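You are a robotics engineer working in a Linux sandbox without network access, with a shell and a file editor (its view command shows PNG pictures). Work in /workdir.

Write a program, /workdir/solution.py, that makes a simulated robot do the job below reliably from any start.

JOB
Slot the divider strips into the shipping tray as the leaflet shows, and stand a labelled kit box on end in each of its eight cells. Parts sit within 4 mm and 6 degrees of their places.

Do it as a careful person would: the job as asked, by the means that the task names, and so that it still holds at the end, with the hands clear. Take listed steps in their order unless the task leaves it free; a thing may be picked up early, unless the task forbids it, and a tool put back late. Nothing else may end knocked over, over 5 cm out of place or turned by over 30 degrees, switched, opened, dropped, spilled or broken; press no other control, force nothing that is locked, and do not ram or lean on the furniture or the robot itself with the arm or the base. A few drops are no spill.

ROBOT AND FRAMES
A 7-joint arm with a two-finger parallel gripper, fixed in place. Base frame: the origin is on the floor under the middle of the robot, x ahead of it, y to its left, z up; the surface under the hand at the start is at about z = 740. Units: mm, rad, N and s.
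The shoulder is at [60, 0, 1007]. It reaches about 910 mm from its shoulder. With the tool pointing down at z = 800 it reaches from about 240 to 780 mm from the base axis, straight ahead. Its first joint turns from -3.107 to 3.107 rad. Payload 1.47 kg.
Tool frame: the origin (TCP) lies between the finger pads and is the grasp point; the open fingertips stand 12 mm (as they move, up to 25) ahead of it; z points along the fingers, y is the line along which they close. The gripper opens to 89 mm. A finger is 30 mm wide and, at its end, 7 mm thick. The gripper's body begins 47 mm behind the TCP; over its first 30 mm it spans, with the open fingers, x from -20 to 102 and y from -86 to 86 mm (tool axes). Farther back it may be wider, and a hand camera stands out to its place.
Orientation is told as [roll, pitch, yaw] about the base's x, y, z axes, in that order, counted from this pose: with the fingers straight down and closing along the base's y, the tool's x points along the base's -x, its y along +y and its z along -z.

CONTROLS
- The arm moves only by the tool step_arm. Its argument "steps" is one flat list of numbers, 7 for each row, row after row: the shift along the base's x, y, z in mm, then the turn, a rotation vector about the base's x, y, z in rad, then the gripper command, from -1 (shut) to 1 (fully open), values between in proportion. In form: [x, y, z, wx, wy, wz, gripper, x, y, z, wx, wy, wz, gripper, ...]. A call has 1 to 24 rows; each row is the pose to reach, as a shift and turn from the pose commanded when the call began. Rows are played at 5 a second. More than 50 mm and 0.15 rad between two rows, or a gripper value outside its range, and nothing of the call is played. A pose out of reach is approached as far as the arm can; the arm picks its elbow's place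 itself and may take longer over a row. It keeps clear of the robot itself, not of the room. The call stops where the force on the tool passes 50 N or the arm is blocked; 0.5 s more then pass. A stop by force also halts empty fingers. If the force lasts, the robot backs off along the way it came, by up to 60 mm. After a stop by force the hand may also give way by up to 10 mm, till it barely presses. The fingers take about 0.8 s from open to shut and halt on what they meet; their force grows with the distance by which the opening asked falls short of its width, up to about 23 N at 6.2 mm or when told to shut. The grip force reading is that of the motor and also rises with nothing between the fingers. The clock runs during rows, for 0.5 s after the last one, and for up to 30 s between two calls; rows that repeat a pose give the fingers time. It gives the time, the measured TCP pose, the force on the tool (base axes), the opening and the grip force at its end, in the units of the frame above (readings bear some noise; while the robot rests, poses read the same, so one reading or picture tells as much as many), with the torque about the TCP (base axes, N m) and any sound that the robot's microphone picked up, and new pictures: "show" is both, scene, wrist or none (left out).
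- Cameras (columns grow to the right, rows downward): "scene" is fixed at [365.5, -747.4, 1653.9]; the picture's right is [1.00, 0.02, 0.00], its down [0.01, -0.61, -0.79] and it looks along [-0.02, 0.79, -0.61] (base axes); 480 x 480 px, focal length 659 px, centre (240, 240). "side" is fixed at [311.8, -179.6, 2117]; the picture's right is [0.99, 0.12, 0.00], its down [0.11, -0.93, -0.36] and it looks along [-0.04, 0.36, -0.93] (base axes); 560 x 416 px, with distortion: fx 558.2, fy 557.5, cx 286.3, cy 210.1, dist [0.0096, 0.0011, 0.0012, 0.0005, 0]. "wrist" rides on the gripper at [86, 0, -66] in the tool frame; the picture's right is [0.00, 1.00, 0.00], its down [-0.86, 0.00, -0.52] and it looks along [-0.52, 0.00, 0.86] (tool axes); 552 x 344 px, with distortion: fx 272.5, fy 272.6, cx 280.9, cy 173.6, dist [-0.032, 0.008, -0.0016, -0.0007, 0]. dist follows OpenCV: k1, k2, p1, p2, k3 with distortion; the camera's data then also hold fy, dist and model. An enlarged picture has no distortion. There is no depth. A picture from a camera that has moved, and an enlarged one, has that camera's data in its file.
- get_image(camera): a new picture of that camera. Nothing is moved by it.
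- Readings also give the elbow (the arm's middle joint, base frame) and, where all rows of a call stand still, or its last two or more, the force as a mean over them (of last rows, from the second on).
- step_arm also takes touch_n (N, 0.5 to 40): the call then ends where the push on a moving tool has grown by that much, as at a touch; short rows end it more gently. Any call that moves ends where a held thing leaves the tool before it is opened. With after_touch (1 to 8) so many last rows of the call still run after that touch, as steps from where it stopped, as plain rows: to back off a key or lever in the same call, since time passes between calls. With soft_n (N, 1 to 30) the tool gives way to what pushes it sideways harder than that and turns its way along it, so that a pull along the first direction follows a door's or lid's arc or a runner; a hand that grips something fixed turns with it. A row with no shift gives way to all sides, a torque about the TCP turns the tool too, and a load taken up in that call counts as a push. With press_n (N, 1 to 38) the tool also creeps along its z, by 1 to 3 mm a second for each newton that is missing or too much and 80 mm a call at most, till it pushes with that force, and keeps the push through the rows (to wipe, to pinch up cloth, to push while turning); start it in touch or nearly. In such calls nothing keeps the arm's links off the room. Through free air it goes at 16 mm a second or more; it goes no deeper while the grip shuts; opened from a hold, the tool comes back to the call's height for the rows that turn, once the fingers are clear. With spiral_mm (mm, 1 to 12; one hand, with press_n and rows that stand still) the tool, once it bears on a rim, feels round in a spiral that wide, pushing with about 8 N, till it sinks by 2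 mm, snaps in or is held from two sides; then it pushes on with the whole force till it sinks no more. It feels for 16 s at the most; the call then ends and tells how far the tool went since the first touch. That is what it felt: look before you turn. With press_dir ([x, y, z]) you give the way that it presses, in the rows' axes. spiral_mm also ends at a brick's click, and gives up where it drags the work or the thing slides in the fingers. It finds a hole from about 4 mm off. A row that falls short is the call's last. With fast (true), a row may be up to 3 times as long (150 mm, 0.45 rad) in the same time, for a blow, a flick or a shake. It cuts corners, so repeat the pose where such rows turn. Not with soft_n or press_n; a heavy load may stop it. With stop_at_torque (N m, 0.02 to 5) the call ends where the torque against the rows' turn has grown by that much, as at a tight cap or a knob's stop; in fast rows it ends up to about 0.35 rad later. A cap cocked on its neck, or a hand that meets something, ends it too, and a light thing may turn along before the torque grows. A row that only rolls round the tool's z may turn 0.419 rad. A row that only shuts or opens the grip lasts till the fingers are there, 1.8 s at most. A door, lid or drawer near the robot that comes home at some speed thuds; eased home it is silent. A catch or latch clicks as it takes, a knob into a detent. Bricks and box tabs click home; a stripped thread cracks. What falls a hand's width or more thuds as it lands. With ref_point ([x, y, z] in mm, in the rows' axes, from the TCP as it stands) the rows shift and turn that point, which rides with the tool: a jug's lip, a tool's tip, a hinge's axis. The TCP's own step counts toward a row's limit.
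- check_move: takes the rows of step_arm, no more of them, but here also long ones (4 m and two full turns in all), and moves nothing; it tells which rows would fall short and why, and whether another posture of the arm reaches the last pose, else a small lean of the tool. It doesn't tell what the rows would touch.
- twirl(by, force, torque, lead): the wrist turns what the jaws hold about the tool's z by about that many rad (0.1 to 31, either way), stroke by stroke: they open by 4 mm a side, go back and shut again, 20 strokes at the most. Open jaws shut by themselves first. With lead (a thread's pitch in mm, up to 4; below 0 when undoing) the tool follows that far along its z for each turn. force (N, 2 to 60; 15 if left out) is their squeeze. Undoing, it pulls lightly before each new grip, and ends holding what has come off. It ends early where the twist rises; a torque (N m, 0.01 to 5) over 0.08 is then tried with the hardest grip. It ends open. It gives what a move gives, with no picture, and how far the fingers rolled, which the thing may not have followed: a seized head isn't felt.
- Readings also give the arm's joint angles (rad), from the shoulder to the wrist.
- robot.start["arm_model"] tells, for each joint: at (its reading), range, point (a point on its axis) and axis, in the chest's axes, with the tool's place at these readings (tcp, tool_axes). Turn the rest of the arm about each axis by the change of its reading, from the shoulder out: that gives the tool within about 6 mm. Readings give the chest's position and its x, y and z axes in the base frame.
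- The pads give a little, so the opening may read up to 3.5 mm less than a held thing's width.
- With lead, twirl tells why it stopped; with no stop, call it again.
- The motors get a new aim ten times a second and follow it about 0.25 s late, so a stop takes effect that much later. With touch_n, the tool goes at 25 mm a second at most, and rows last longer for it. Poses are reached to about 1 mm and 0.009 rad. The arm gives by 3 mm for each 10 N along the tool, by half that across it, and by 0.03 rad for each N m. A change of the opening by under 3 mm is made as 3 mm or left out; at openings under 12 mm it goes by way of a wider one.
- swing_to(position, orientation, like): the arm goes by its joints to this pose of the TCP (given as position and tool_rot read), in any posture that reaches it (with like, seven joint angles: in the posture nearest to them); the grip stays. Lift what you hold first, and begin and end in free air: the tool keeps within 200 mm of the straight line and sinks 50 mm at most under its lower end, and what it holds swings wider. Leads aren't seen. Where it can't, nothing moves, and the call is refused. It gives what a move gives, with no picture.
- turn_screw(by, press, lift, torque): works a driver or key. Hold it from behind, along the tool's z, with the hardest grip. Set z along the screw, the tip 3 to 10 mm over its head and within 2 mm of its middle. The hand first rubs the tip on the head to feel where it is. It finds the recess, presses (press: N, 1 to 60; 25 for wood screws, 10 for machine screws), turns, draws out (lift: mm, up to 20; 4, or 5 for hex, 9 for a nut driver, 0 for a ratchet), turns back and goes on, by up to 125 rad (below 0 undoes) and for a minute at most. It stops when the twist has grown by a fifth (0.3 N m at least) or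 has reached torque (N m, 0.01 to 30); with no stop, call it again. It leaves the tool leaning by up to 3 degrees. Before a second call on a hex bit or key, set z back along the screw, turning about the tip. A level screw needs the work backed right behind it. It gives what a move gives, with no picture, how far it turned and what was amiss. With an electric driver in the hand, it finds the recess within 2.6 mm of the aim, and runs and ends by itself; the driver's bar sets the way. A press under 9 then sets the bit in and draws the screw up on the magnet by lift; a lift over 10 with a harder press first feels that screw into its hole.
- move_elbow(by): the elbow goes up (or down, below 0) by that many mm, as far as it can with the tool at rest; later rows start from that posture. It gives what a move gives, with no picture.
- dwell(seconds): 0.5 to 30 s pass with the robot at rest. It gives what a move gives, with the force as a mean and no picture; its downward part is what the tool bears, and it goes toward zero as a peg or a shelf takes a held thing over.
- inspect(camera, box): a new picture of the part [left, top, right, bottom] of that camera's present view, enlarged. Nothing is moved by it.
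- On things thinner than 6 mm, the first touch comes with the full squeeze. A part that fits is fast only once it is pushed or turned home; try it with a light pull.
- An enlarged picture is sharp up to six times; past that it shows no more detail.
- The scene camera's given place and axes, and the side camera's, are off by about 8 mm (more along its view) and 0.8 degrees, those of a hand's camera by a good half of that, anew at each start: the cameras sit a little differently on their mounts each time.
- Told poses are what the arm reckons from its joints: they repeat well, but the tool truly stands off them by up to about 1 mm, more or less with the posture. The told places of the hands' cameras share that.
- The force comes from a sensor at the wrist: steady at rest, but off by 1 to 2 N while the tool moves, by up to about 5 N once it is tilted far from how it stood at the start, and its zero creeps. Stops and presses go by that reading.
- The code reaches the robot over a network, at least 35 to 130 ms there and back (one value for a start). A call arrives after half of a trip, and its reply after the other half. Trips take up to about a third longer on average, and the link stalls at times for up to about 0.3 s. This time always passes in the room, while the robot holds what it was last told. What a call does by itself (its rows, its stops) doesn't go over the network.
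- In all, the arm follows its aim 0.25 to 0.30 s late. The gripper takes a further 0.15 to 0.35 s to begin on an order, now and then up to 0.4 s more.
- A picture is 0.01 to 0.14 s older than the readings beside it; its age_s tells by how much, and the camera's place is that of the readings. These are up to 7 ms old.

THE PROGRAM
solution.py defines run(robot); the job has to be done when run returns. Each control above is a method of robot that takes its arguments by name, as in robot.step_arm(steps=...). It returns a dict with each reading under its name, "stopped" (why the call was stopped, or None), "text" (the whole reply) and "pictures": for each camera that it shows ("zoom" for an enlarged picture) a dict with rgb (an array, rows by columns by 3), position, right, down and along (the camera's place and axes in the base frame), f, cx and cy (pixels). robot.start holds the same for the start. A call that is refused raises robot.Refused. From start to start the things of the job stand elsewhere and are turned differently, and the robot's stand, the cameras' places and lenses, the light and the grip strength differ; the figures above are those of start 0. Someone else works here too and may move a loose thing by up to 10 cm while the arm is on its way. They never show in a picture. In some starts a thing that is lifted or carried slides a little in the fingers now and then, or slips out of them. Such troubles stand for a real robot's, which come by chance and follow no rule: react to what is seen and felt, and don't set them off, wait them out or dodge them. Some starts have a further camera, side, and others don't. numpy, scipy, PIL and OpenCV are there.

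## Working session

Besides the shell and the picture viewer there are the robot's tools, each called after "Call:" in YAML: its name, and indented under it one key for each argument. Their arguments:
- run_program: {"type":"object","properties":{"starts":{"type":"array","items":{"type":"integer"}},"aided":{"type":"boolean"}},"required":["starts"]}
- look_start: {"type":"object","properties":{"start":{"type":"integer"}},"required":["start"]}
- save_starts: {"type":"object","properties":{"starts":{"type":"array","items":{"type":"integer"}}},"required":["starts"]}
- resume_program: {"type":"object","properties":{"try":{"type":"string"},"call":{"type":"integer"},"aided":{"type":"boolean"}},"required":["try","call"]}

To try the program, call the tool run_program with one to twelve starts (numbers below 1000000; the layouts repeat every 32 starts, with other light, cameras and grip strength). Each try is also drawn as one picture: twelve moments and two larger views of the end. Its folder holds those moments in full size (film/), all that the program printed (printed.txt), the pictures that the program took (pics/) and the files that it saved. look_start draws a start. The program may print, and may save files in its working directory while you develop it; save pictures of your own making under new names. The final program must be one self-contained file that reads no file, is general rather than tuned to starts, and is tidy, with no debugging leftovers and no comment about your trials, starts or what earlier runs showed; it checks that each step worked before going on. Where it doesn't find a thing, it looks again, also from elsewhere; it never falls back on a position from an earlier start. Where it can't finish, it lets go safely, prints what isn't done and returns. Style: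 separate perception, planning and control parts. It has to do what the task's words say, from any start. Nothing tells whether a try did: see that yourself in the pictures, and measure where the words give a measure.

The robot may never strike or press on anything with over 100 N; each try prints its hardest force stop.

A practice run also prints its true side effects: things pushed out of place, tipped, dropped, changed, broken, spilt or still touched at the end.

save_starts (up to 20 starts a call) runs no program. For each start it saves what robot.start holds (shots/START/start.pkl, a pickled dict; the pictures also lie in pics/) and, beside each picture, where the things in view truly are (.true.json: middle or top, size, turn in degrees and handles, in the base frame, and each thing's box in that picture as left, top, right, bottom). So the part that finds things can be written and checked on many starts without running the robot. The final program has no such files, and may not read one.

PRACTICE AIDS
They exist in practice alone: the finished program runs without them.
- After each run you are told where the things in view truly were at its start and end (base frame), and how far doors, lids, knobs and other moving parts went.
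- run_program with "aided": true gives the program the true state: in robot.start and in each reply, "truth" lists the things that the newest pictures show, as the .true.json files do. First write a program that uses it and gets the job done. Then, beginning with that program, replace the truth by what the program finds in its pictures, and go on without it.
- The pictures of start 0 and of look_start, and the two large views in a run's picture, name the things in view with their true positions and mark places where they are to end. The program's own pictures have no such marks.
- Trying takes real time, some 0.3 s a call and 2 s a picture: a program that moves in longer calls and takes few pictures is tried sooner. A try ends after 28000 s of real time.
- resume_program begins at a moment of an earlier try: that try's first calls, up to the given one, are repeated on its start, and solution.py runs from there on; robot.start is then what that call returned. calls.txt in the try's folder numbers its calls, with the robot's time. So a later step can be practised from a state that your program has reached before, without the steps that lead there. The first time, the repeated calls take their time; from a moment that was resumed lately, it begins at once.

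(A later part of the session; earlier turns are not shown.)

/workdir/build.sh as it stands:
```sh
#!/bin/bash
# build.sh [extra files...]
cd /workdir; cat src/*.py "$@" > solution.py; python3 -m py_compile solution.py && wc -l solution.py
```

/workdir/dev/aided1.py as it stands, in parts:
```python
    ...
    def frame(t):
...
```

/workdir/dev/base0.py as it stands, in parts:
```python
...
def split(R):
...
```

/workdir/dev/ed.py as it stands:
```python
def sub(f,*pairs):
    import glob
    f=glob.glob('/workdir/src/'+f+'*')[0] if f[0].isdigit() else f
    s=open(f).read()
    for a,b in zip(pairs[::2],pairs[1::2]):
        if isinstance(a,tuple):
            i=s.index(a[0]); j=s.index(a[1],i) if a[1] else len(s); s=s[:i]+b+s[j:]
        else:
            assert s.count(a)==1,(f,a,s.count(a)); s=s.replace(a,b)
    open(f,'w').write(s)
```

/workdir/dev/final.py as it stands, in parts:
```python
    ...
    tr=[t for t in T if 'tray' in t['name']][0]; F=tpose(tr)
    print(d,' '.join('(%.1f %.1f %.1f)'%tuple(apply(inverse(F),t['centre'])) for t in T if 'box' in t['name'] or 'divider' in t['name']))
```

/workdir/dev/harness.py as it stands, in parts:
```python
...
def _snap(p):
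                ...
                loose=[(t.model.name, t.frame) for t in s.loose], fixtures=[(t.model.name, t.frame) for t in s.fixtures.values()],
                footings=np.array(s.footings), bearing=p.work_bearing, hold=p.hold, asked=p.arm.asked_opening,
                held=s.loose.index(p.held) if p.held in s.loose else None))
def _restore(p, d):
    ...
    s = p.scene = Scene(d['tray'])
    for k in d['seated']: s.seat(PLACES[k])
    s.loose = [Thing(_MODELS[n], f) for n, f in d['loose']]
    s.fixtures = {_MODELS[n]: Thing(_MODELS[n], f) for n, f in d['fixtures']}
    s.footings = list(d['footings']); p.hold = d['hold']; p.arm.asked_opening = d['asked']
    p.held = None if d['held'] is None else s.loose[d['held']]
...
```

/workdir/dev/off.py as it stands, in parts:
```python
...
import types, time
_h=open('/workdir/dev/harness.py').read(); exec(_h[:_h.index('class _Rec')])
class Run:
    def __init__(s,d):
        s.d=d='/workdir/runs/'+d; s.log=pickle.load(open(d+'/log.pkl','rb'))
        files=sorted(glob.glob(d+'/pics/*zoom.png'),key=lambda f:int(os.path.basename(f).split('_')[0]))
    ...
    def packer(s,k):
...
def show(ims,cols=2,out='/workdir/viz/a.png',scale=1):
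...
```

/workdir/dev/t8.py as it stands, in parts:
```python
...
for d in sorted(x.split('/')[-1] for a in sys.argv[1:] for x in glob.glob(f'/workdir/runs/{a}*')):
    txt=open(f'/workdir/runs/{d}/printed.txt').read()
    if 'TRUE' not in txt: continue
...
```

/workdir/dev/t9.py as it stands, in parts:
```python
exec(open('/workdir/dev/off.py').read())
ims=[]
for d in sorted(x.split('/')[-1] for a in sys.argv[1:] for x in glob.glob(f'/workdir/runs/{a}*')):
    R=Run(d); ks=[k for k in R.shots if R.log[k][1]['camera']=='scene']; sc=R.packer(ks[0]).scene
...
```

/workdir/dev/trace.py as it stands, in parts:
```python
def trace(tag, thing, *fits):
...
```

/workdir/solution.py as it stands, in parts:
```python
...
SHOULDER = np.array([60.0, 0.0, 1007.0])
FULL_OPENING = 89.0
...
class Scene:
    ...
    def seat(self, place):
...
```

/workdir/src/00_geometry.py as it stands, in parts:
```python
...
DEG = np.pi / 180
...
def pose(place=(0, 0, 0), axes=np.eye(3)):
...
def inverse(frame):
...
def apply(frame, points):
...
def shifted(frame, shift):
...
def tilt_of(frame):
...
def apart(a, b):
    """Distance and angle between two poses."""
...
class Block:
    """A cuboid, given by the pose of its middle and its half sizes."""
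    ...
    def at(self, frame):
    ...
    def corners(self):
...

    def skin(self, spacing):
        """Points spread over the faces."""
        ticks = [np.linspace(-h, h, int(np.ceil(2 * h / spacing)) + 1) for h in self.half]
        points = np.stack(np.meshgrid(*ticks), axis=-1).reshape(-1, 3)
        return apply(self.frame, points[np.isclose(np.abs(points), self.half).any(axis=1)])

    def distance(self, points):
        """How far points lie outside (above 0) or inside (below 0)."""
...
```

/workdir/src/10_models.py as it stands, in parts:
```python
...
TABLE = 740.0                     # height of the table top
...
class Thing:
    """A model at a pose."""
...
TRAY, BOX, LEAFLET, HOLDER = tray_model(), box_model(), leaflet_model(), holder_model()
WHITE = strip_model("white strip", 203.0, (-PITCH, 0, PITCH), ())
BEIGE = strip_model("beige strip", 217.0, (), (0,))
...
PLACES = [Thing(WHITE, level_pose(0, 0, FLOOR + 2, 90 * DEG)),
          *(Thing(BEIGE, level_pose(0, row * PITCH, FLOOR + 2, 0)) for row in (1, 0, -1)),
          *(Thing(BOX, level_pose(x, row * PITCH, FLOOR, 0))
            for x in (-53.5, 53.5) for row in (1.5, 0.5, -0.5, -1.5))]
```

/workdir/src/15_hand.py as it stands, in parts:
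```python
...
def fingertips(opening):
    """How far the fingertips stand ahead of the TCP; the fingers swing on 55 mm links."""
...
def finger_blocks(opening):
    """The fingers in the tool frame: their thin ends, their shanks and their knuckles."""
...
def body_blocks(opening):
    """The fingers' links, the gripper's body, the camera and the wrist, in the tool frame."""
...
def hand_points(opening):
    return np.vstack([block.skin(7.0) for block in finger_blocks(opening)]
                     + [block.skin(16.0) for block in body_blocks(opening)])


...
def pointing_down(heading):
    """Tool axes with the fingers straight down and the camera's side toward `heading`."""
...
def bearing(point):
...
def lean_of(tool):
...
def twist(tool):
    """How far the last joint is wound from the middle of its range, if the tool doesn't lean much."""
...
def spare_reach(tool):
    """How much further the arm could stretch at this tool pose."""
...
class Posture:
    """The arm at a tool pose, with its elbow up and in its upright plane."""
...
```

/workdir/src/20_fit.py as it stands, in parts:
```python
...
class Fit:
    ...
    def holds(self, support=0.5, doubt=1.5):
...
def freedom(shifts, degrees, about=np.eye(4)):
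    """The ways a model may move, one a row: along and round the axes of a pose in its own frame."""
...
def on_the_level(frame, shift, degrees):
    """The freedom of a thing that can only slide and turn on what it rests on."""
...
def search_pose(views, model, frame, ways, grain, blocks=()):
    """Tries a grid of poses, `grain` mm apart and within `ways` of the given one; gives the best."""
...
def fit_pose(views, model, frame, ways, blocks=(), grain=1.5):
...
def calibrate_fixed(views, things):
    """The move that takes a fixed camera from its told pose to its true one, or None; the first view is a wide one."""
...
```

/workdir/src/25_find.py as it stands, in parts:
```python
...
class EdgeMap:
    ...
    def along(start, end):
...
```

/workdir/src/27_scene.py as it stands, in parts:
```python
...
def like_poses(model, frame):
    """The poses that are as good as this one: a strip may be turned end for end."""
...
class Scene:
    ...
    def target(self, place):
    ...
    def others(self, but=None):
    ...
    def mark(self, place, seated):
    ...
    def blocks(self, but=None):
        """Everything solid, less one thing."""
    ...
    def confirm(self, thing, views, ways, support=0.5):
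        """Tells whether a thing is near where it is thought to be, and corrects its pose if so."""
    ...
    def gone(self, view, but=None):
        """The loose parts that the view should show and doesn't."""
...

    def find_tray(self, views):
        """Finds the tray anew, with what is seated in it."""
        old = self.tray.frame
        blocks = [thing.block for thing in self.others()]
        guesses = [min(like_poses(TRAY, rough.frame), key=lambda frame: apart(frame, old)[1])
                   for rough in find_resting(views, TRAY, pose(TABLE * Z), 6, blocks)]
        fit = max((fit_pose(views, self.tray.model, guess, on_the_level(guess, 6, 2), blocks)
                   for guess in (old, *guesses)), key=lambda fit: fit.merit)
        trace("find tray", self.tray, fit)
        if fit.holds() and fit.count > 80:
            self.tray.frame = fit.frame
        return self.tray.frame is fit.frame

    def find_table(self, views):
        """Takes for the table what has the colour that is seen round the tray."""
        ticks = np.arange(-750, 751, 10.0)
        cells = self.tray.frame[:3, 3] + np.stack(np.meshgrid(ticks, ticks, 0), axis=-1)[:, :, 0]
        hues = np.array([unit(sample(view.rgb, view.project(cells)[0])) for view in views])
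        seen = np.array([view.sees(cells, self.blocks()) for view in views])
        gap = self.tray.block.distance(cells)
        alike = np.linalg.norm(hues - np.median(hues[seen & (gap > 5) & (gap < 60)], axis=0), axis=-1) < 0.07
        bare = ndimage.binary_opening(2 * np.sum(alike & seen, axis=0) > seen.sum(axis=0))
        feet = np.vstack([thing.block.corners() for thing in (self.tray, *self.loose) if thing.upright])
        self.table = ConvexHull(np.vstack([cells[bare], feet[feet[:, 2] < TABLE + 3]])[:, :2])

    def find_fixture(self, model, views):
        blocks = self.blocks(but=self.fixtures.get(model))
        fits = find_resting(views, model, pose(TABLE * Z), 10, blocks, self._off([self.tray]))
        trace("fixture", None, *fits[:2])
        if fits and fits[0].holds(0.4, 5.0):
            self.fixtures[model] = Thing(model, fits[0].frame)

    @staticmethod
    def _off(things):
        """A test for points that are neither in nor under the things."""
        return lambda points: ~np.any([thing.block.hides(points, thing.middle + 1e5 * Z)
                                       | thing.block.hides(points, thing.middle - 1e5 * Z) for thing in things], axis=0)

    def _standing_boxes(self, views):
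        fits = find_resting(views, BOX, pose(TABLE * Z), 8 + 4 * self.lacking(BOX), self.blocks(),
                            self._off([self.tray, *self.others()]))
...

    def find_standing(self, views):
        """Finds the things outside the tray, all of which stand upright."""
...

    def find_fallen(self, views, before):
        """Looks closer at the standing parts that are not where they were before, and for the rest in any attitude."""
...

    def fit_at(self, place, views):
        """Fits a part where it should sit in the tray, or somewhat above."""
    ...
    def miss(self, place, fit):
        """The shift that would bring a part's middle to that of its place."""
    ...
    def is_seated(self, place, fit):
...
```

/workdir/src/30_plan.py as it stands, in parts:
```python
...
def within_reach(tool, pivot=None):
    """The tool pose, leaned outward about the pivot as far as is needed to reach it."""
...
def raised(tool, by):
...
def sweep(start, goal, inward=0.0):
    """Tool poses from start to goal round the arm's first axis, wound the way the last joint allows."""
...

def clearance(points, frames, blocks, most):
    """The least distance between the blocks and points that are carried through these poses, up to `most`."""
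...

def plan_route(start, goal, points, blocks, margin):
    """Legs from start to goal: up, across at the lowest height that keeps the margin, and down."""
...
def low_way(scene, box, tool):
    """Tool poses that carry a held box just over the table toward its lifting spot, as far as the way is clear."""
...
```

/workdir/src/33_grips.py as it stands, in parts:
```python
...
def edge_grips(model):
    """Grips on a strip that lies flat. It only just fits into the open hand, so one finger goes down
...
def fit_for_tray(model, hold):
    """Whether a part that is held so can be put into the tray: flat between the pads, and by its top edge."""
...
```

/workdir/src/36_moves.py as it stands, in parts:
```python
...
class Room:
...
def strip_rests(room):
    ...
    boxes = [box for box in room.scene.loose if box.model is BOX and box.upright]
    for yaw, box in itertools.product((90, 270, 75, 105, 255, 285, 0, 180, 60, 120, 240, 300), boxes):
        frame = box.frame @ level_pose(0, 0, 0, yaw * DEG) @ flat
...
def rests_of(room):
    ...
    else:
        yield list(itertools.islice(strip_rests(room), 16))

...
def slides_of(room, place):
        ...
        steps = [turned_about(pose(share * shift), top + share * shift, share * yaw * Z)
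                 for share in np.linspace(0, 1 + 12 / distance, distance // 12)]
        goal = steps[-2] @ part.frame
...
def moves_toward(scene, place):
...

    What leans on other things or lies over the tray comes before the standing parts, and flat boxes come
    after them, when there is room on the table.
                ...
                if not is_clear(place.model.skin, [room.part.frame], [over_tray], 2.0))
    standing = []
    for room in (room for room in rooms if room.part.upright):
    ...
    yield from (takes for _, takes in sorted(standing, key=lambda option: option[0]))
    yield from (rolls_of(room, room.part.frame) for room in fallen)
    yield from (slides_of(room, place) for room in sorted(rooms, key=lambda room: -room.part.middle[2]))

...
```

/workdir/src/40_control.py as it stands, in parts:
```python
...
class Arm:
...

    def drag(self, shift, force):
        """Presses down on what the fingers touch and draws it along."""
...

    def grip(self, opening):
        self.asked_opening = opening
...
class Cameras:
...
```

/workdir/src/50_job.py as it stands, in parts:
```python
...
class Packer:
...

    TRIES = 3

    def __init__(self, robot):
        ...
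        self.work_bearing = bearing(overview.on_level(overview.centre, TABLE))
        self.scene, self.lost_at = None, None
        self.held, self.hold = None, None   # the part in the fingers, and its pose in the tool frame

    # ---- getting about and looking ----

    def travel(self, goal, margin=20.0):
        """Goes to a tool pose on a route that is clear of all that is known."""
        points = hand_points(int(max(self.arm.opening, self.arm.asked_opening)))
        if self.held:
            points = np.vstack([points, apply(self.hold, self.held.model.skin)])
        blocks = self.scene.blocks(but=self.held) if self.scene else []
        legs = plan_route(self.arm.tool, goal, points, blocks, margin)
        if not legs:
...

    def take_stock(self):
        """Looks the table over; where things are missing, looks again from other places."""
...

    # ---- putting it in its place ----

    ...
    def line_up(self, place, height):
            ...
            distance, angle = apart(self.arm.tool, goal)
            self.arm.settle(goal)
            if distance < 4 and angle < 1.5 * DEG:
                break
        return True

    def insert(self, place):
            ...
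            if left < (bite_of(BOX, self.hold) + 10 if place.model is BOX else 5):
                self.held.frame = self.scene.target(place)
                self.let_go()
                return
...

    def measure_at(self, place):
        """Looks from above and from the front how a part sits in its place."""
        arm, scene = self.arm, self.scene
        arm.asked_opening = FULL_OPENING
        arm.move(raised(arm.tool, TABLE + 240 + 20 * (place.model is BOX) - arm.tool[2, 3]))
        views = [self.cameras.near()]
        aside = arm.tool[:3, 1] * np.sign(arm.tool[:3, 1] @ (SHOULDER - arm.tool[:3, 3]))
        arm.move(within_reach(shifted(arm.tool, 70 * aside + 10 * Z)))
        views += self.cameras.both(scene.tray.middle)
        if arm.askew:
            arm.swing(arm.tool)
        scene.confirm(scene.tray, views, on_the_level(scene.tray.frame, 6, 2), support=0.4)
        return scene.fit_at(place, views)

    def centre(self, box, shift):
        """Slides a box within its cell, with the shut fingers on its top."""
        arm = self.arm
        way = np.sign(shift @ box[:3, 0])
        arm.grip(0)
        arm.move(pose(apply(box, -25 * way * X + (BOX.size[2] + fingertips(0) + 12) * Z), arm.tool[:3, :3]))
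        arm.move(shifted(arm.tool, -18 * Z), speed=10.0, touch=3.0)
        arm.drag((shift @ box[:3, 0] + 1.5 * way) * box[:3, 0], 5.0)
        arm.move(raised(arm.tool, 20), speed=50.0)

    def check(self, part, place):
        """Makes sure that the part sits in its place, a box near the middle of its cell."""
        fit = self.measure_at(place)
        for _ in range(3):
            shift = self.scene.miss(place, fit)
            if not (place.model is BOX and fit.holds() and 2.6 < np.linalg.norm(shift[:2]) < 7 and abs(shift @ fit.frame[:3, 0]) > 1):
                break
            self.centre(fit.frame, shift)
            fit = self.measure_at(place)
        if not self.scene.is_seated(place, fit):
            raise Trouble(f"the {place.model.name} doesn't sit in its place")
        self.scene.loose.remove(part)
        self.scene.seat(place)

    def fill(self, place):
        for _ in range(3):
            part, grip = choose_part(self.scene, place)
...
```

```bash
cd /workdir && cat > /tmp/e.py <<'EOF'
exec(open('/workdir/dev/ed.py').read())
sub('30',('def clearance(','def plan_route'),'''def gaps(points, frames, blocks, most):
    """For each block nearby, its distance (up to `most`) from points that are carried through these poses."""
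    cloud = np.concatenate([apply(frame, points) for frame in frames])
    low, high = cloud.min(axis=0), cloud.max(axis=0)
    for block in blocks:
        middle, extent = block.frame[:3, 3], np.abs(block.frame[:3, :3]) @ block.half + abs(most)
        if np.all((middle + extent > low) & (middle - extent < high)):
            near = cloud[cloud[:, 2] < middle[2] + extent[2]]
            yield block.distance(near[(np.abs(near - middle) < extent).all(axis=1)]).min(initial=most)


def clearance(points, frames, blocks, most):
    return min(gaps(points, frames, blocks, most), default=most)


def is_clear(points, frames, blocks, margin):
    return all(gap >= margin for gap in gaps(points, frames, blocks, margin))


''')
sub('00','''    def skin(self, spacing):
        """Points spread over the faces."""''','''    def skin(self, spacing, edges_only=False):
        """Points spread over the faces."""''','np.isclose(np.abs(points), self.half).any(axis=1)','np.isclose(np.abs(points), self.half).sum(axis=1) > edges_only')
sub('15','''                     + [block.skin(16.0) for block in body_blocks(opening)])''','''                     + [block.skin(*how) for block in body_blocks(opening) for how in ((20.0,), (7.0, True))])''')
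sub('40',('    def drag(self','    def grip(self'),'''    def press(self, force, path=(), rows=4):
        """Presses down on what the fingers touch, and keeps that push along a path of close poses."""
        start = self.tool
        pressing = {"press_n": force, "press_dir": [0, 0, -1]}
        if rows:
            self._play([start] * rows, **pressing)
        for first in range(0, len(path), self.ROWS):
            sunk = self.tool[2, 3] - (path[first - 1] if first else start)[2, 3]
            self._play([shifted(tool, sunk * Z) for tool in path[first:first + self.ROWS]], **pressing)

''')
sub('50',
'''    TRIES = 3
''','''    MOVES = 14   # how many moves may be spent on one place
''',
('        self.scene, self.lost_at','    # ---- getting'),'''        self.scene = None
        self.stale = True     # whether things may have moved since they were last seen
        self.upset = None     # where a part last fell or was pushed
        self.held, self.hold = None, None   # the part in the fingers, and its pose in the tool frame

''',
('        points = hand_points(int(max','        blocks = self.scene.blocks(but=self.held)'),'''        points = [hand_points(int(max(self.arm.opening, self.arm.asked_opening)))]
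        if self.held:
            points.append(apply(self.hold, self.held.model.skin))
        if max(lean_of(self.arm.tool), lean_of(goal)) > 50 * DEG:
            points.append(Block(pose(LAST_JOINT), (100, 100, 50)).skin(25.0))
''','plan_route(self.arm.tool, goal, points,','plan_route(self.arm.tool, goal, np.vstack(points),',
('    def take_stock','    # ---- putting it'),'''    def find_tray(self, views):
        if self.scene:
            return self.scene.find_tray(views + self.cameras.fixed(self.scene.tray.middle))
        with contextlib.suppress(Trouble):
            self.calibrate(views)
        return self.scene is not None

    def take_stock(self):
        """Looks the table over; where things are missing, looks again from other places."""
        self.straighten_arm()
        before = self.scene.loose if self.scene else None
        views = [] if self.upset is None else self.look_around(self.upset)
        for reach, half_angle, twisted in ((560, 60, 90), (700, 50, 90), (420, 80, 60)):
            views += self.look_along(reach, half_angle, twisted)
            if not self.find_tray(views):
                continue
            scene, cameras = self.scene, self.cameras
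            self.stale, self.work_bearing = False, bearing(scene.tray.middle)
            scene.survey(views, before)
            if cameras.offset is None:
                cameras.offset = calibrate_fixed([cameras.afar(scene.tray.middle, span) for span in (1100, 440)],
                                                 [scene.tray, *scene.others()])
            trace("stock " + str([(t.model.name[:5], *np.round(t.middle[:2]).tolist(), round(tilt_of(t.frame) / DEG)) for t in self.scene.others()]), None)
            if LEAFLET in scene.fixtures and not any(map(scene.lacking, (WHITE, BEIGE, BOX))):
                return
        if self.stale:
            raise Trouble("the tray wasn't found")

    # ---- taking a part and putting it down ----

    def reach_for(self, part, grip):
        """Brings the fingers to either side of a part's faces."""
        arm, scene = self.arm, self.scene
        if part.upright:
            arm.asked_opening = 70
            self.travel(raised(part.frame @ grip.tool, 70 if part.model is BOX else 115), margin=12.0)
            view = self.cameras.near()
            if not scene.confirm(part, [view], on_the_level(part.frame, 9, 4)) or scene.gone(view, but=part):
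                raise Trouble(f"the {part.model.name} or a part near it isn't where it was")
            arm.asked_opening = grip.opening
            arm.follow(sweep(arm.tool, within_reach(part.frame @ grip.approach[0])), speed=120.0)
        else:
            arm.asked_opening = grip.opening
            self.travel(part.frame @ grip.approach[0], margin=12.0)
        if arm.move(part.frame @ grip.tool, touch=4.0):
            raise Trouble(f"the fingers met something on their way to the {part.model.name}")
        views = [self.cameras.near()] if part.upright else self.cameras.both(part.middle)
        if not scene.confirm(part, views, freedom((6, 3, 1), (0.5, 0.5, 2)), support=0.35):
            raise Trouble(f"the {part.model.name} isn't between the fingers")

    def straddle(self, strip, grip):
        """Brings the fingers to the long edges of a flat strip; where it lies on something, feels for that first."""
        arm = self.arm
        arm.asked_opening = FULL_OPENING
        self.travel(raised(strip.frame @ grip.approach[0], 40), margin=12.0)
        if not self.scene.confirm(strip, [self.cameras.near()], on_the_level(strip.frame, 9, 4)):
            raise Trouble(f"the {strip.model.name} isn't where it was")
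        above, *steps = strip.frame @ grip.approach
        arm.move(above, speed=100.0)
        flush = grip.depth < strip.model.size[1]
        if flush:
            arm.move(shifted(steps[0], 8 * Z), touch=4.0)
            arm.move(shifted(steps[0], -7 * Z), speed=8.0, touch=2.0)
            arm.press(3.0, rows=3)
            lift = max(arm.tool[2, 3] + 2 - steps[0][2, 3], -4.0)
            steps = [shifted(step, lift * Z) for step in steps]
        elif arm.move(steps[0], touch=3.0):
            raise Trouble(f"the fingers met something on their way to the {strip.model.name}")
        if arm.follow(steps, speed=5.0, touch=5.0):
            raise Trouble(f"the fingers didn't get past the {strip.model.name}")
        if flush:
            arm.press(2.0)
        strip.frame = arm.tool @ grip.hold

    def pick(self, part, grip):
        arm = self.arm
        width = part.model.size[2 if grip.depth else 1]
        (self.straddle if grip.depth else self.reach_for)(part, grip)
        arm.grip(width - 3 if grip.depth else 0)
        if not -2.0 < arm.opening - width < 6.0:
            raise Trouble(f"the fingers didn't close on the {part.model.name}")
        self.held, self.hold = part, inverse(arm.tool) @ part.frame
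        arm.move(raised(arm.tool, 12 if part.model is BOX and part.upright else 24), speed=50.0)
        skew = 0 if grip.depth else abs(grip.tool[1, 2]) / DEG
        self.measure_hold(self.cameras.both(part.middle), roll=4 + skew)

    def still_holds(self):
        return self.arm.opening > max(self.held.model.size[1] - 3.0, self.arm.asked_opening + 1.0)

    def measure_hold(self, views, roll=1.0):
        """Finds how the part now sits in the fingers; it may have slid or turned between the pads."""
        part = self.held
        if not self.still_holds():
            raise Trouble(f"the {part.model.name} slipped out of the fingers")
        part.frame = self.arm.tool @ self.hold
        pads = inverse(self.hold) @ pose(12 * Z)
        near = fit_pose(views, part.model, part.frame, freedom((3, 1.4, 3), (roll, 1.5, 0.7), pads))
        rough = search_pose(views, part.model, part.frame, freedom((12, 0, 14), (roll, 14, 0), pads), 2.5)
        far = fit_pose(views, part.model, rough, freedom((3, 1.4, 6), (1, 1.5, 0.7), pads))
        trace("hold", part, near, far)
        fit = far if far.count > 1.05 * near.count else near
        if not fit.holds(0.35, 3.0):
            raise Trouble(f"the {part.model.name} wasn't made out in the fingers")
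        part.frame, self.hold = fit.frame, inverse(self.arm.tool) @ fit.frame

    def carry_low(self):
        way = low_way(self.scene, self.held, self.arm.tool)
        if len(way) > 1:
            self.arm.follow(way, speed=140.0)

    def let_go(self, gap=5.5):
        self.arm.grip(np.clip(self.arm.opening + gap, 16, FULL_OPENING))
        self.held = None
        self.arm.move(within_reach(shifted(self.arm.tool, way_out(self.arm.tool))), speed=50.0)

    def set_down(self):
        """Puts the held part down where it can be taken in a better way."""
        part, arm, room = self.held, self.arm, Room(self.scene, self.held)
        opening = min(round(arm.opening) + 11, FULL_OPENING)
        rest = choose_rest(room, itertools.chain.from_iterable(rests_of(room)), self.hold, opening)
        if rest is None:
            raise Trouble(f"there is no room to put the {part.model.name} down")
        trace(f"rest {rest[:3, 3]} tilt {tilt_of(rest) / DEG:.0f} lean {lean_of(rest @ inverse(self.hold)) / DEG:.0f}", None)
        self.travel(shifted(rest, 16 * Z) @ inverse(self.hold), margin=10.0)
        with contextlib.suppress(Trouble):
            self.measure_hold(self.cameras.both(Thing(part.model, rest).middle), roll=4.0)
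        if not arm.move(shifted(rest, 6 * Z) @ inverse(self.hold), touch=4.0):
            arm.move(shifted(rest, -2 * Z) @ inverse(self.hold), speed=10.0, touch=2.5)
        part.frame = rest
        self.let_go(gap=11.0)

    # ---- parts that the hand can't get at ----

    def roll(self, move):
        """Tips a flat box onto its side."""
        arm, across = self.arm, move.hinge[:3, 1]
        arm.asked_opening = FULL_OPENING
        self.travel(shifted(move.tool, 6 * across + 50 * Z), margin=12.0)
        if not self.scene.confirm(move.part, [self.cameras.near()], on_the_level(move.part.frame, 3, 2), 0.4):
            raise Trouble("the fallen box isn't where it was")
        if arm.move(shifted(move.tool, 6 * across + 5 * Z), touch=4.0):
            raise Trouble("the fingers met something on their way to the fallen box")
        arm.move(shifted(move.tool, -3 * across + 5 * Z), touch=4.0)
        arm.press(13.0, rows=5)
        move = Roll(move.part, shifted(move.hinge, -3 * across), arm.tool)
        for _ in range(6):
            done = apart(move.tool, arm.tool)[1] / DEG
            if done > 75:
                break
            drift = arm.tool[:3, 3] - rolled(move, done)[:3, 3]
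            with contextlib.suppress(Trouble):
                arm.press(13.0, [shifted(rolled(move, angle), drift) for angle in np.arange(done + 1.7, 80, 1.7)], rows=0)
            self.cameras.afar(move.part.middle)
        arm.move(shifted(arm.tool, -25 * across + 12 * Z), speed=30.0)
        arm.move(arm.tool @ pose(-50 * Z), speed=50.0)

    def drag(self, path, opening):
        """Sets the fingertips on a part at the path's first pose and draws it along."""
        self.arm.grip(opening)
        self.arm.move(shifted(path[0], 10 * Z), touch=4.0)
        if not self.arm.move(shifted(path[0], -12 * Z), speed=10.0, touch=3.0):
            raise Trouble("the fingers didn't come down on the part")
        start = self.arm.tool[2, 3] - path[0][2, 3]
        self.arm.press(5.0, [shifted(tool, start * Z) for tool in (*path[1:], path[-1])])
        self.arm.move(raised(self.arm.tool, 20), speed=50.0)

    def slide(self, move):
        self.travel(shifted(move.path[0], 40 * Z), margin=12.0)
        self.drag(move.path, move.opening)

''',
'''            self.arm.settle(goal)
            if distance < 4 and angle < 1.5 * DEG:
                break
''','''            close = distance < 4 and angle < 1.5 * DEG
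            if not close and self.arm.move(goal, touch=5.0):
                return False
            self.arm.settle(goal)
            if close:
                break
''',
'''                self.held.frame = self.scene.target(place)
                self.let_go()''','''                self.scene.loose.remove(self.held)
                self.scene.mark(place, seated=True)
                self.let_go()''',
('    def measure_at',None),'''    def measure_at(self, place):
        """Looks from above and from the front how a part sits in its place."""
        arm, scene = self.arm, self.scene
        arm.asked_opening = FULL_OPENING
        if np.linalg.norm(arm.tool[:2, 3] - scene.target(place)[:2, 3]) > 80:
            tools = [frame @ pose(axes=pointing_down(0)) for frame in like_poses(TRAY, scene.target(place))]
            self.travel(raised(min(tools, key=lambda tool: abs(twist(tool))), 250))
        arm.move(raised(arm.tool, TABLE + 240 + 20 * (place.model is BOX) - arm.tool[2, 3]))
        views = [self.cameras.near()]
        aside = arm.tool[:3, 1] * np.sign(arm.tool[:3, 1] @ (SHOULDER - arm.tool[:3, 3]))
        arm.move(within_reach(shifted(arm.tool, 70 * aside + 10 * Z)))
        views += self.cameras.both(scene.tray.middle)
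        if arm.askew:
            arm.swing(arm.tool)
        scene.confirm(scene.tray, views, on_the_level(scene.tray.frame, 6, 2), support=0.4)
        return scene.fit_at(place, views)

    def centre(self, box, shift):
        """Slides a box lengthwise within its cell."""
        length = shift @ box[:3, 0]
        start = pose(apply(box, -25 * np.sign(length) * X + (BOX.size[2] + fingertips(0)) * Z), self.arm.tool[:3, :3])
        self.arm.asked_opening = 0
        self.arm.move(shifted(start, 25 * Z))
        self.drag([shifted(start, share * (length + 1.5 * np.sign(length)) * box[:3, 0]) for share in (0, 0.5, 1)], 0)

    def check(self, place):
        """Makes sure that the part sits in its place, a box near the middle of its cell."""
        fit = self.measure_at(place)
        for _ in range(3 * (place.model is BOX)):
            shift = self.scene.miss(place, fit)
            if not (fit.holds() and 2.6 < np.linalg.norm(shift[:2]) < 7 and abs(shift @ fit.frame[:3, 0]) > 1):
                break
            self.centre(fit.frame, shift)
            fit = self.measure_at(place)
        if not self.scene.is_seated(place, fit):
            self.scene.mark(place, seated=False)
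            self.upset = self.scene.target(place)[:3, 3]
            raise Trouble(f"the {place.model.name} doesn't sit in its place")

    # ---- the whole job ----

    def make(self, move, place):
        """Carries out a move toward filling a place."""
        trace(f"--- place {PLACES.index(place)} {type(move).__name__} {move.part.middle} tilt {tilt_of(move.part.frame) / DEG:.0f}" + (f" cost {move.grip.cost:.0f} open {move.grip.opening} depth {move.grip.depth} lean {lean_of(move.part.frame @ move.grip.tool) / DEG:.0f}" if isinstance(move, Take) else ""), None)
        if not isinstance(move, Take):
            self.stale, self.upset = True, move.part.middle
            (self.roll if isinstance(move, Roll) else self.slide)(move)
            return
        stood = move.part.upright
        self.pick(*move)
        if not fit_for_tray(place.model, self.hold):
            self.set_down()
            return
        if stood and place.model is BOX:
            self.carry_low()
        self.insert(place)

    def free_hand(self):
        """After trouble: puts down what the fingers hold, and takes them off what they touch."""
        arm = self.arm
        if self.held and self.still_holds():
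            with contextlib.suppress(Trouble):
                self.set_down()
        if self.held:
            self.upset = arm.tool[:3, 3]
            self.scene.loose = [part for part in self.scene.loose if part is not self.held]
            if self.still_holds():
                arm.move(shifted(arm.tool, (TABLE + 40 - arm.tool[2, 3]) * Z), touch=4.0)
        if self.held or arm.tool[2, 3] < TABLE + 200:
            self.let_go()

    def fill(self, place):
        """Tells whether the place could be filled."""
        tried, stumped = [], 0
        for _ in range(self.MOVES):
            try:
                if self.stale:
                    self.free_hand()
                    self.take_stock()
                if place in self.scene.seated:
                    self.check(place)
                    return True
                move = next_move(self.scene, place, tried)
                if not move:
                    stumped += 1
                    raise Trouble(f"no {place.model.name} is there to be taken")
                tried.append((type(move), move.part.frame))
                self.make(move, place)
            except Trouble as trouble:
                print(f"Looking again: {trouble}.")
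                self.stale = True
                if stumped > 1:
                    break
        return False

    def pack(self):
        for place in PLACES:
            if not self.fill(place):
                print("NOT DONE from place", PLACES.index(place))
                return
        print("DONE")


def run(robot):
    Packer(robot).pack()
''')
sub('27','    def find_standing(self','    def _find_standing(self','    def find_fallen(self','    def _find_fallen(self',
'    def fit_at(self','''    def survey(self, views, before):
        """Finds everything but the tray anew. `before` lists the loose parts as they were last known, if they were."""
        for place in PLACES:
            if place not in self.seated and self.is_seated(place, self.fit_at(place, views)):
                self.mark(place, seated=True)
        self._find_standing(views)
        if before is not None:
            self._find_fallen(views, before)
        self.find_table(views)

    def fit_at(self''')
sub('36','np.linspace(0, 1 + 12 / distance, distance // 12)]','np.linspace(0, 1 + 10 / distance, distance // 8)]')
sub('/workdir/dev/harness.py','footings=np.array(s.footings)','table=None if s.table is None else s.table.points[s.table.vertices], upset=p.upset','s.seat(PLACES[k])','s.mark(PLACES[k], True)',
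"s.footings = list(d['footings']);","s.table = None if d.get('table') is None else ConvexHull(d['table']); p.upset = d.get('upset');")
EOF
python3 /tmp/e.py; ./build.sh
cat > dev/t10.py <<'EOF'
exec(open('/workdir/dev/off.py').read())
import re
ims=[]
def desc(move):
    if move is None: return None
    return f"{type(move).__name__} {move.part.middle} tilt {tilt_of(move.part.frame) / DEG:.0f}" + (f" cost {move.grip.cost:.0f} open {move.grip.opening} depth {move.grip.depth} lean {lean_of(move.part.frame @ move.grip.tool) / DEG:.0f} final {fit_for_tray(move.part.model,move.grip.hold)}" if isinstance(move, Take) else "")+(f" by {move.path[-1][:3,3]-move.path[0][:3,3]}" if isinstance(move,Slide) else '')
for d in sorted(x.split('/')[-1] for a in sys.argv[1:] for x in glob.glob(f'/workdir/runs/{a}*')):
    txt=open(f'/workdir/runs/{d}/printed.txt').read()
    if 'TRUE' not in txt: continue
    R=Run(d); n=len(R.log)-1; sc=R.packer(n).scene
    V=[v for v in R.views(n-26) if v.cam=='wrist']; t0=time.time(); sc.find_table(V); t1=time.time()
    R.log[n][2]['state']['table']=sc.table.points[sc.table.vertices]; pickle.dump(R.log,open(R.d+'/log.pkl','wb'))
    place=next(p for p in PLACES if p not in sc.seated)
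    m=next_move(sc,place,[]); t2=time.time()
    print(d,n,'%.1f %.1f'%(t1-t0,t2-t1),desc(m))
    im=np.full((330,330,3),255,np.uint8); P=lambda p:np.int32((np.array(p)[...,:2]*(1,-1)+(300,1050))/4.2)
    cv2.polylines(im,[P(sc.table.points[sc.table.vertices])],True,(0,160,0))
    for b in sc.blocks(): cv2.polylines(im,[cv2.convexHull(P(b.corners()))],True,(0,0,0))
    cv2.circle(im,tuple(map(int,P(SHOULDER))),15,(0,0,0))
    def hand(T,o,c):
        for b in finger_blocks(o)+body_blocks(o): cv2.polylines(im,[cv2.convexHull(P(b.at(T).corners()))],True,c)
    if isinstance(m,Take):
        hand(m.part.frame@m.grip.tool,m.grip.opening,(255,0,0))
        if not fit_for_tray(m.part.model,m.grip.hold):
            room=Room(sc,m.part); rest=choose_rest(room,itertools.chain.from_iterable(rests_of(room)),m.grip.hold,m.grip.opening)
            cv2.polylines(im,[cv2.convexHull(P(Thing(m.part.model,rest).block.corners()))],True,(0,0,255)); m.part.frame=rest
            m2=next_move(sc,place,[]); print('      then',desc(m2), 'rest lean %.0f'%(lean_of(rest@m.grip.tool)/DEG), 'bend %.0f'%(Posture(m2.part.frame@m2.grip.tool).bend/DEG)); hand(m2.part.frame@m2.grip.tool,20,(200,0,200))
    cv2.putText(im,d,(5,320),0,.5,(0,0,0)); ims.append(im)
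show(ims,4)
EOF
python3 dev/t10.py 028 029
```

```text
2119 solution.py
028_start44 157 0.2 2.2 Slide [579.44 193.74 818.29] tilt 84 by [-45.  -21.8   0. ]
028_start45 67 0.2 2.0 Take [595.76 -90.72 742.43] tilt 90 cost 144 open 89.0 depth 1 lean 0 final False
      then Take [349.45 370.67 892.  ] tilt 90 cost 11 open 26.0 depth None lean 90 final True rest lean 0 bend 104
028_start46 99 0.3 3.2 Take [601.93 186.4  789.  ] tilt 0 cost 0 open 20.0 depth None lean 0 final True
028_start47 99 0.2 2.0 Take [539.83 142.38 835.56] tilt 89 cost 92 open 89.0 depth 18 lean 1 final False
      then Take [156.81 360.24 892.  ] tilt 90 cost 11 open 26.0 depth None lean 90 final True rest lean 0 bend 93
028_start48 161 0.2 2.0 Take [602.5  138.08 759.83] tilt 91 cost 95 open 89.0 depth 1 lean 9 final False
      then Take [238.04 397.17 892.  ] tilt 90 cost 15 open 26.0 depth None lean 90 final True rest lean 0 bend 96
028_start49 127 0.2 2.3 Take [666.27 187.56 805.29] tilt 90 cost 95 open 89.0 depth 1 lean 22 final False
      then Take [275.36 314.54 892.  ] tilt 90 cost 11 open 26.0 depth None lean 90 final True rest lean 0 bend 95
028_start51 119 0.2 2.0 Take [615.29 185.79 802.52] tilt 90 cost 109 open 89.0 depth 1 lean 20 final False
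      then Take [238.87 372.2  892.  ] tilt 90 cost 15 open 26.0 depth None lean 90 final True rest lean 0 bend 91
028_start64 148 0.3 1.5 Take [521.08  73.18 789.  ] tilt 0 cost 0 open 20.0 depth None lean 0 final True
028_start65 186 0.3 2.2 Take [649.4  272.87 764.59] tilt 90 cost 95 open 89.0 depth 1 lean 0 final False
      then Take [193.36 447.43 892.  ] tilt 90 cost 15 open 26.0 depth None lean 90 final True rest lean 0 bend 92
028_start67 82 0.2 1.5 Take [537.75  82.19 789.95] tilt 43 cost 95 open 89.0 depth 1 lean 48 final False
      then Take [444.44 511.45 892.  ] tilt 90 cost 15 open 26.0 depth None lean 90 final True rest lean 0 bend 89
029_start68 343 0.2 1.7 Take [143.23 525.45 815.  ] tilt 0 cost 0 open 58.0 depth None lean 0 final True
029_start71 221 0.2 3.2 Take [258.67 442.26 789.03] tilt 90 cost 49 open 64.0 depth None lean 15 final False
      then Take [608.67 192.26 789.  ] tilt 90 cost 24 open 64.0 depth None lean 60 final False rest lean 15 bend 40
029_start74 221 0.2 0.1 Take [416.45 456.8  826.27] tilt 32 cost 13 open 64.0 depth None lean 32 final True
029_start77 201 0.2 4.6 Take [381.03 385.69 815.69] tilt 0 cost 0 open 58.0 depth None lean 0 final True
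```

```bash
cd /workdir && cat > /tmp/e.py <<'EOF'
exec(open('/workdir/dev/ed.py').read())
sub('36','(90, 270, 75, 105, 255, 285, 0, 180, 60, 120, 240, 300)','sorted(range(0, 360, 15), key=lambda yaw: abs(np.sin(2 * yaw * DEG)))',
'strip_rests(room), 16','strip_rests(room), 30',
('    What leans on other','    standing = []'),'''    What rests on other things or lies over the tray comes before the standing parts. What lies on the table
    comes after them, when there is more room.
    """
    rooms = sorted((Room(scene, part) for part in scene.loose if part.model is place.model),
                   key=lambda room: -room.part.middle[2])
    fallen = [room for room in rooms if not room.part.upright]
    shaft = Block(scene.tray.frame, TRAY.hull.half + (0, 0, 300))
    over_tray = [room for room in fallen if not is_clear(place.model.skin, [room.part.frame], [shaft], -4.0)]
    urgent = [room for room in fallen if room in over_tray or room.part.middle[2] > TABLE + 80
              or np.abs(room.part.frame[2, :3]).max() < 0.99]
    yield from (takes_of(room) for room in urgent)
    yield from (slides_of(room, place) for room in over_tray)
''',
'''    yield from (rolls_of(room, room.part.frame) for room in fallen)
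    yield from (slides_of(room, place) for room in sorted(rooms, key=lambda room: -room.part.middle[2]))''',
'''    yield from (takes_of(room) for room in fallen if room not in urgent)
    yield from (rolls_of(room, room.part.frame) for room in fallen)
    yield from (slides_of(room, place) for room in rooms if room not in over_tray)''')
EOF
python3 /tmp/e.py; python3 dev/t10.py 028; python3 - <<'EOF'
exec(open('/workdir/dev/off.py').read())
R=Run('028_start44'); sc=R.packer(157).scene; part=[t for t in sc.loose if not t.upright][0]; room=Room(sc,part)
for g in edge_grips(BEIGE):
    T=part.frame@g.approach
    if lean_of(T[-1])<1 and g.depth==11: print(g.tool[0,3], [round(clearance(hand_points(89.),[t],room.blocks,9),1) for t in T],[Posture(t).easy for t in T], round(twist(T[-1])/DEG), round(spare_reach(T[0])))
EOF
```

```text
028_start44 157 0.2 3.8 Slide [579.44 193.74 818.29] tilt 84 by [-45.  -21.8   0. ]
028_start45 67 0.2 3.5 Take [595.76 -90.72 742.43] tilt 90 cost 144 open 89.0 depth 1 lean 0 final False
      then Take [349.45 370.67 892.  ] tilt 90 cost 11 open 26.0 depth None lean 90 final True rest lean 0 bend 104
028_start46 99 0.2 2.7 Take [601.93 186.4  789.  ] tilt 0 cost 0 open 20.0 depth None lean 0 final True
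028_start47 99 0.2 3.4 Take [539.83 142.38 835.56] tilt 89 cost 92 open 89.0 depth 18 lean 1 final False
      then Take [156.81 360.24 892.  ] tilt 90 cost 11 open 26.0 depth None lean 90 final True rest lean 0 bend 93
028_start48 161 0.2 3.6 Take [602.5  138.08 759.83] tilt 91 cost 95 open 89.0 depth 1 lean 9 final False
      then Take [238.04 397.17 892.  ] tilt 90 cost 15 open 26.0 depth None lean 90 final True rest lean 0 bend 96
028_start49 127 0.2 4.0 Take [666.27 187.56 805.29] tilt 90 cost 95 open 89.0 depth 1 lean 22 final False
      then Take [275.36 314.54 892.  ] tilt 90 cost 11 open 26.0 depth None lean 90 final True rest lean 0 bend 95
028_start51 119 0.2 4.3 Take [615.29 185.79 802.52] tilt 90 cost 109 open 89.0 depth 1 lean 20 final False
      then Take [238.87 372.2  892.  ] tilt 90 cost 15 open 26.0 depth None lean 90 final True rest lean 0 bend 91
028_start64 148 0.2 1.2 Take [521.08  73.18 789.  ] tilt 0 cost 0 open 20.0 depth None lean 0 final True
028_start65 186 0.2 4.4 Take [649.4  272.87 764.59] tilt 90 cost 95 open 89.0 depth 1 lean 0 final False
      then Take [193.36 447.43 892.  ] tilt 90 cost 15 open 26.0 depth None lean 90 final True rest lean 0 bend 92
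028_start67 82 0.2 3.7 Take [537.75  82.19 789.95] tilt 43 cost 95 open 89.0 depth 1 lean 48 final False
      then Take [444.44 511.45 892.  ] tilt 90 cost 15 open 26.0 depth None lean 90 final True rest lean 0 bend 89
0.0 [np.float64(9.0), np.float64(9.0), np.float64(9.0), np.float64(9.0)] [np.True_, np.True_, np.True_, np.True_] 108 32
-20.0 [np.float64(9.0), np.float64(9.0), np.float64(9.0), np.float64(9.0)] [np.True_, np.True_, np.True_, np.True_] 109 28
20.0 [np.float64(9.0), np.float64(9.0), np.float64(9.0), np.float64(8.2)] [np.True_, np.True_, np.True_, np.True_] 106 36
-45.0 [np.float64(9.0), np.float64(9.0), np.float64(9.0), np.float64(9.0)] [np.True_, np.True_, np.True_, np.True_] 111 22
45.0 [np.float64(9.0), np.float64(9.0), np.float64(9.0), np.float64(6.1)] [np.True_, np.True_, np.True_, np.True_] 104 39
-70.0 [np.float64(9.0), np.float64(2.2), np.float64(2.8), np.float64(4.1)] [np.True_, np.True_, np.True_, np.True_] 113 16
70.0 [np.float64(9.0), np.float64(9.0), np.float64(9.0), np.float64(7.2)] [np.True_, np.True_, np.True_, np.True_] 102 42
0.0 [np.float64(9.0), np.float64(9.0), np.float64(9.0), np.float64(9.0)] [np.True_, np.True_, np.True_, np.True_] 108 150
-20.0 [np.float64(9.0), np.float64(9.0), np.float64(9.0), np.float64(9.0)] [np.True_, np.True_, np.True_, np.True_] 109 145
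20.0 [np.float64(9.0), np.float64(6.8), np.float64(1.4), np.float64(0.5)] [np.True_, np.True_, np.True_, np.True_] 106 154
-45.0 [np.float64(9.0), np.float64(9.0), np.float64(9.0), np.float64(9.0)] [np.True_, np.True_, np.True_, np.True_] 111 138
45.0 [np.float64(9.0), np.float64(4.8), np.float64(-0.2), np.float64(-0.6)] [np.True_, np.True_, np.True_, np.True_] 104 159
-70.0 [np.float64(9.0), np.float64(9.0), np.float64(9.0), np.float64(3.3)] [np.True_, np.True_, np.True_, np.True_] 113 129
70.0 [np.float64(9.0), np.float64(6.5), np.float64(5.6), np.float64(5.4)] [np.True_, np.True_, np.True_, np.True_] 102 162
0.0 [np.float64(9.0), np.float64(9.0), np.float64(9.0), np.float64(9.0)] [np.True_, np.True_, np.True_, np.True_] -72 32
-20.0 [np.float64(9.0), np.float64(9.0), np.float64(9.0), np.float64(9.0)] [np.True_, np.True_, np.True_, np.True_] -71 28
20.0 [np.float64(9.0), np.float64(9.0), np.float64(9.0), np.float64(8.2)] [np.True_, np.True_, np.True_, np.True_] -74 36
-45.0 [np.float64(9.0), np.float64(9.0), np.float64(9.0), np.float64(9.0)] [np.True_, np.True_, np.True_, np.True_] -69 22
45.0 [np.float64(9.0), np.float64(9.0), np.float64(9.0), np.float64(6.1)] [np.True_, np.True_, np.True_, np.True_] -76 39
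-70.0 [np.float64(9.0), np.float64(2.2), np.float64(2.8), np.float64(4.1)] [np.True_, np.True_, np.True_, np.True_] -67 16
70.0 [np.float64(9.0), np.float64(9.0), np.float64(9.0), np.float64(7.2)] [np.True_, np.True_, np.True_, np.True_] -78 42
0.0 [np.float64(9.0), np.float64(9.0), np.float64(9.0), np.float64(9.0)] [np.True_, np.True_, np.True_, np.True_] -72 150
-20.0 [np.float64(9.0), np.float64(9.0), np.float64(9.0), np.float64(9.0)] [np.True_, np.True_, np.True_, np.True_] -71 145
20.0 [np.float64(9.0), np.float64(6.8), np.float64(1.4), np.float64(0.5)] [np.True_, np.True_, np.True_, np.True_] -74 154
-45.0 [9, np.float64(9.0), np.float64(9.0), np.float64(9.0)] [np.True_, np.True_, np.True_, np.True_] -69 138
45.0 [np.float64(9.0), np.float64(4.8), np.float64(-0.2), np.float64(-0.6)] [np.True_, np.True_, np.True_, np.True_] -76 159
-70.0 [np.float64(9.0), np.float64(9.0), np.float64(9.0), np.float64(3.3)] [np.True_, np.True_, np.True_, np.True_] -67 129
70.0 [np.float64(9.0), np.float64(6.5), np.float64(5.6), np.float64(5.4)] [np.True_, np.True_, np.True_, np.True_] -78 162
```

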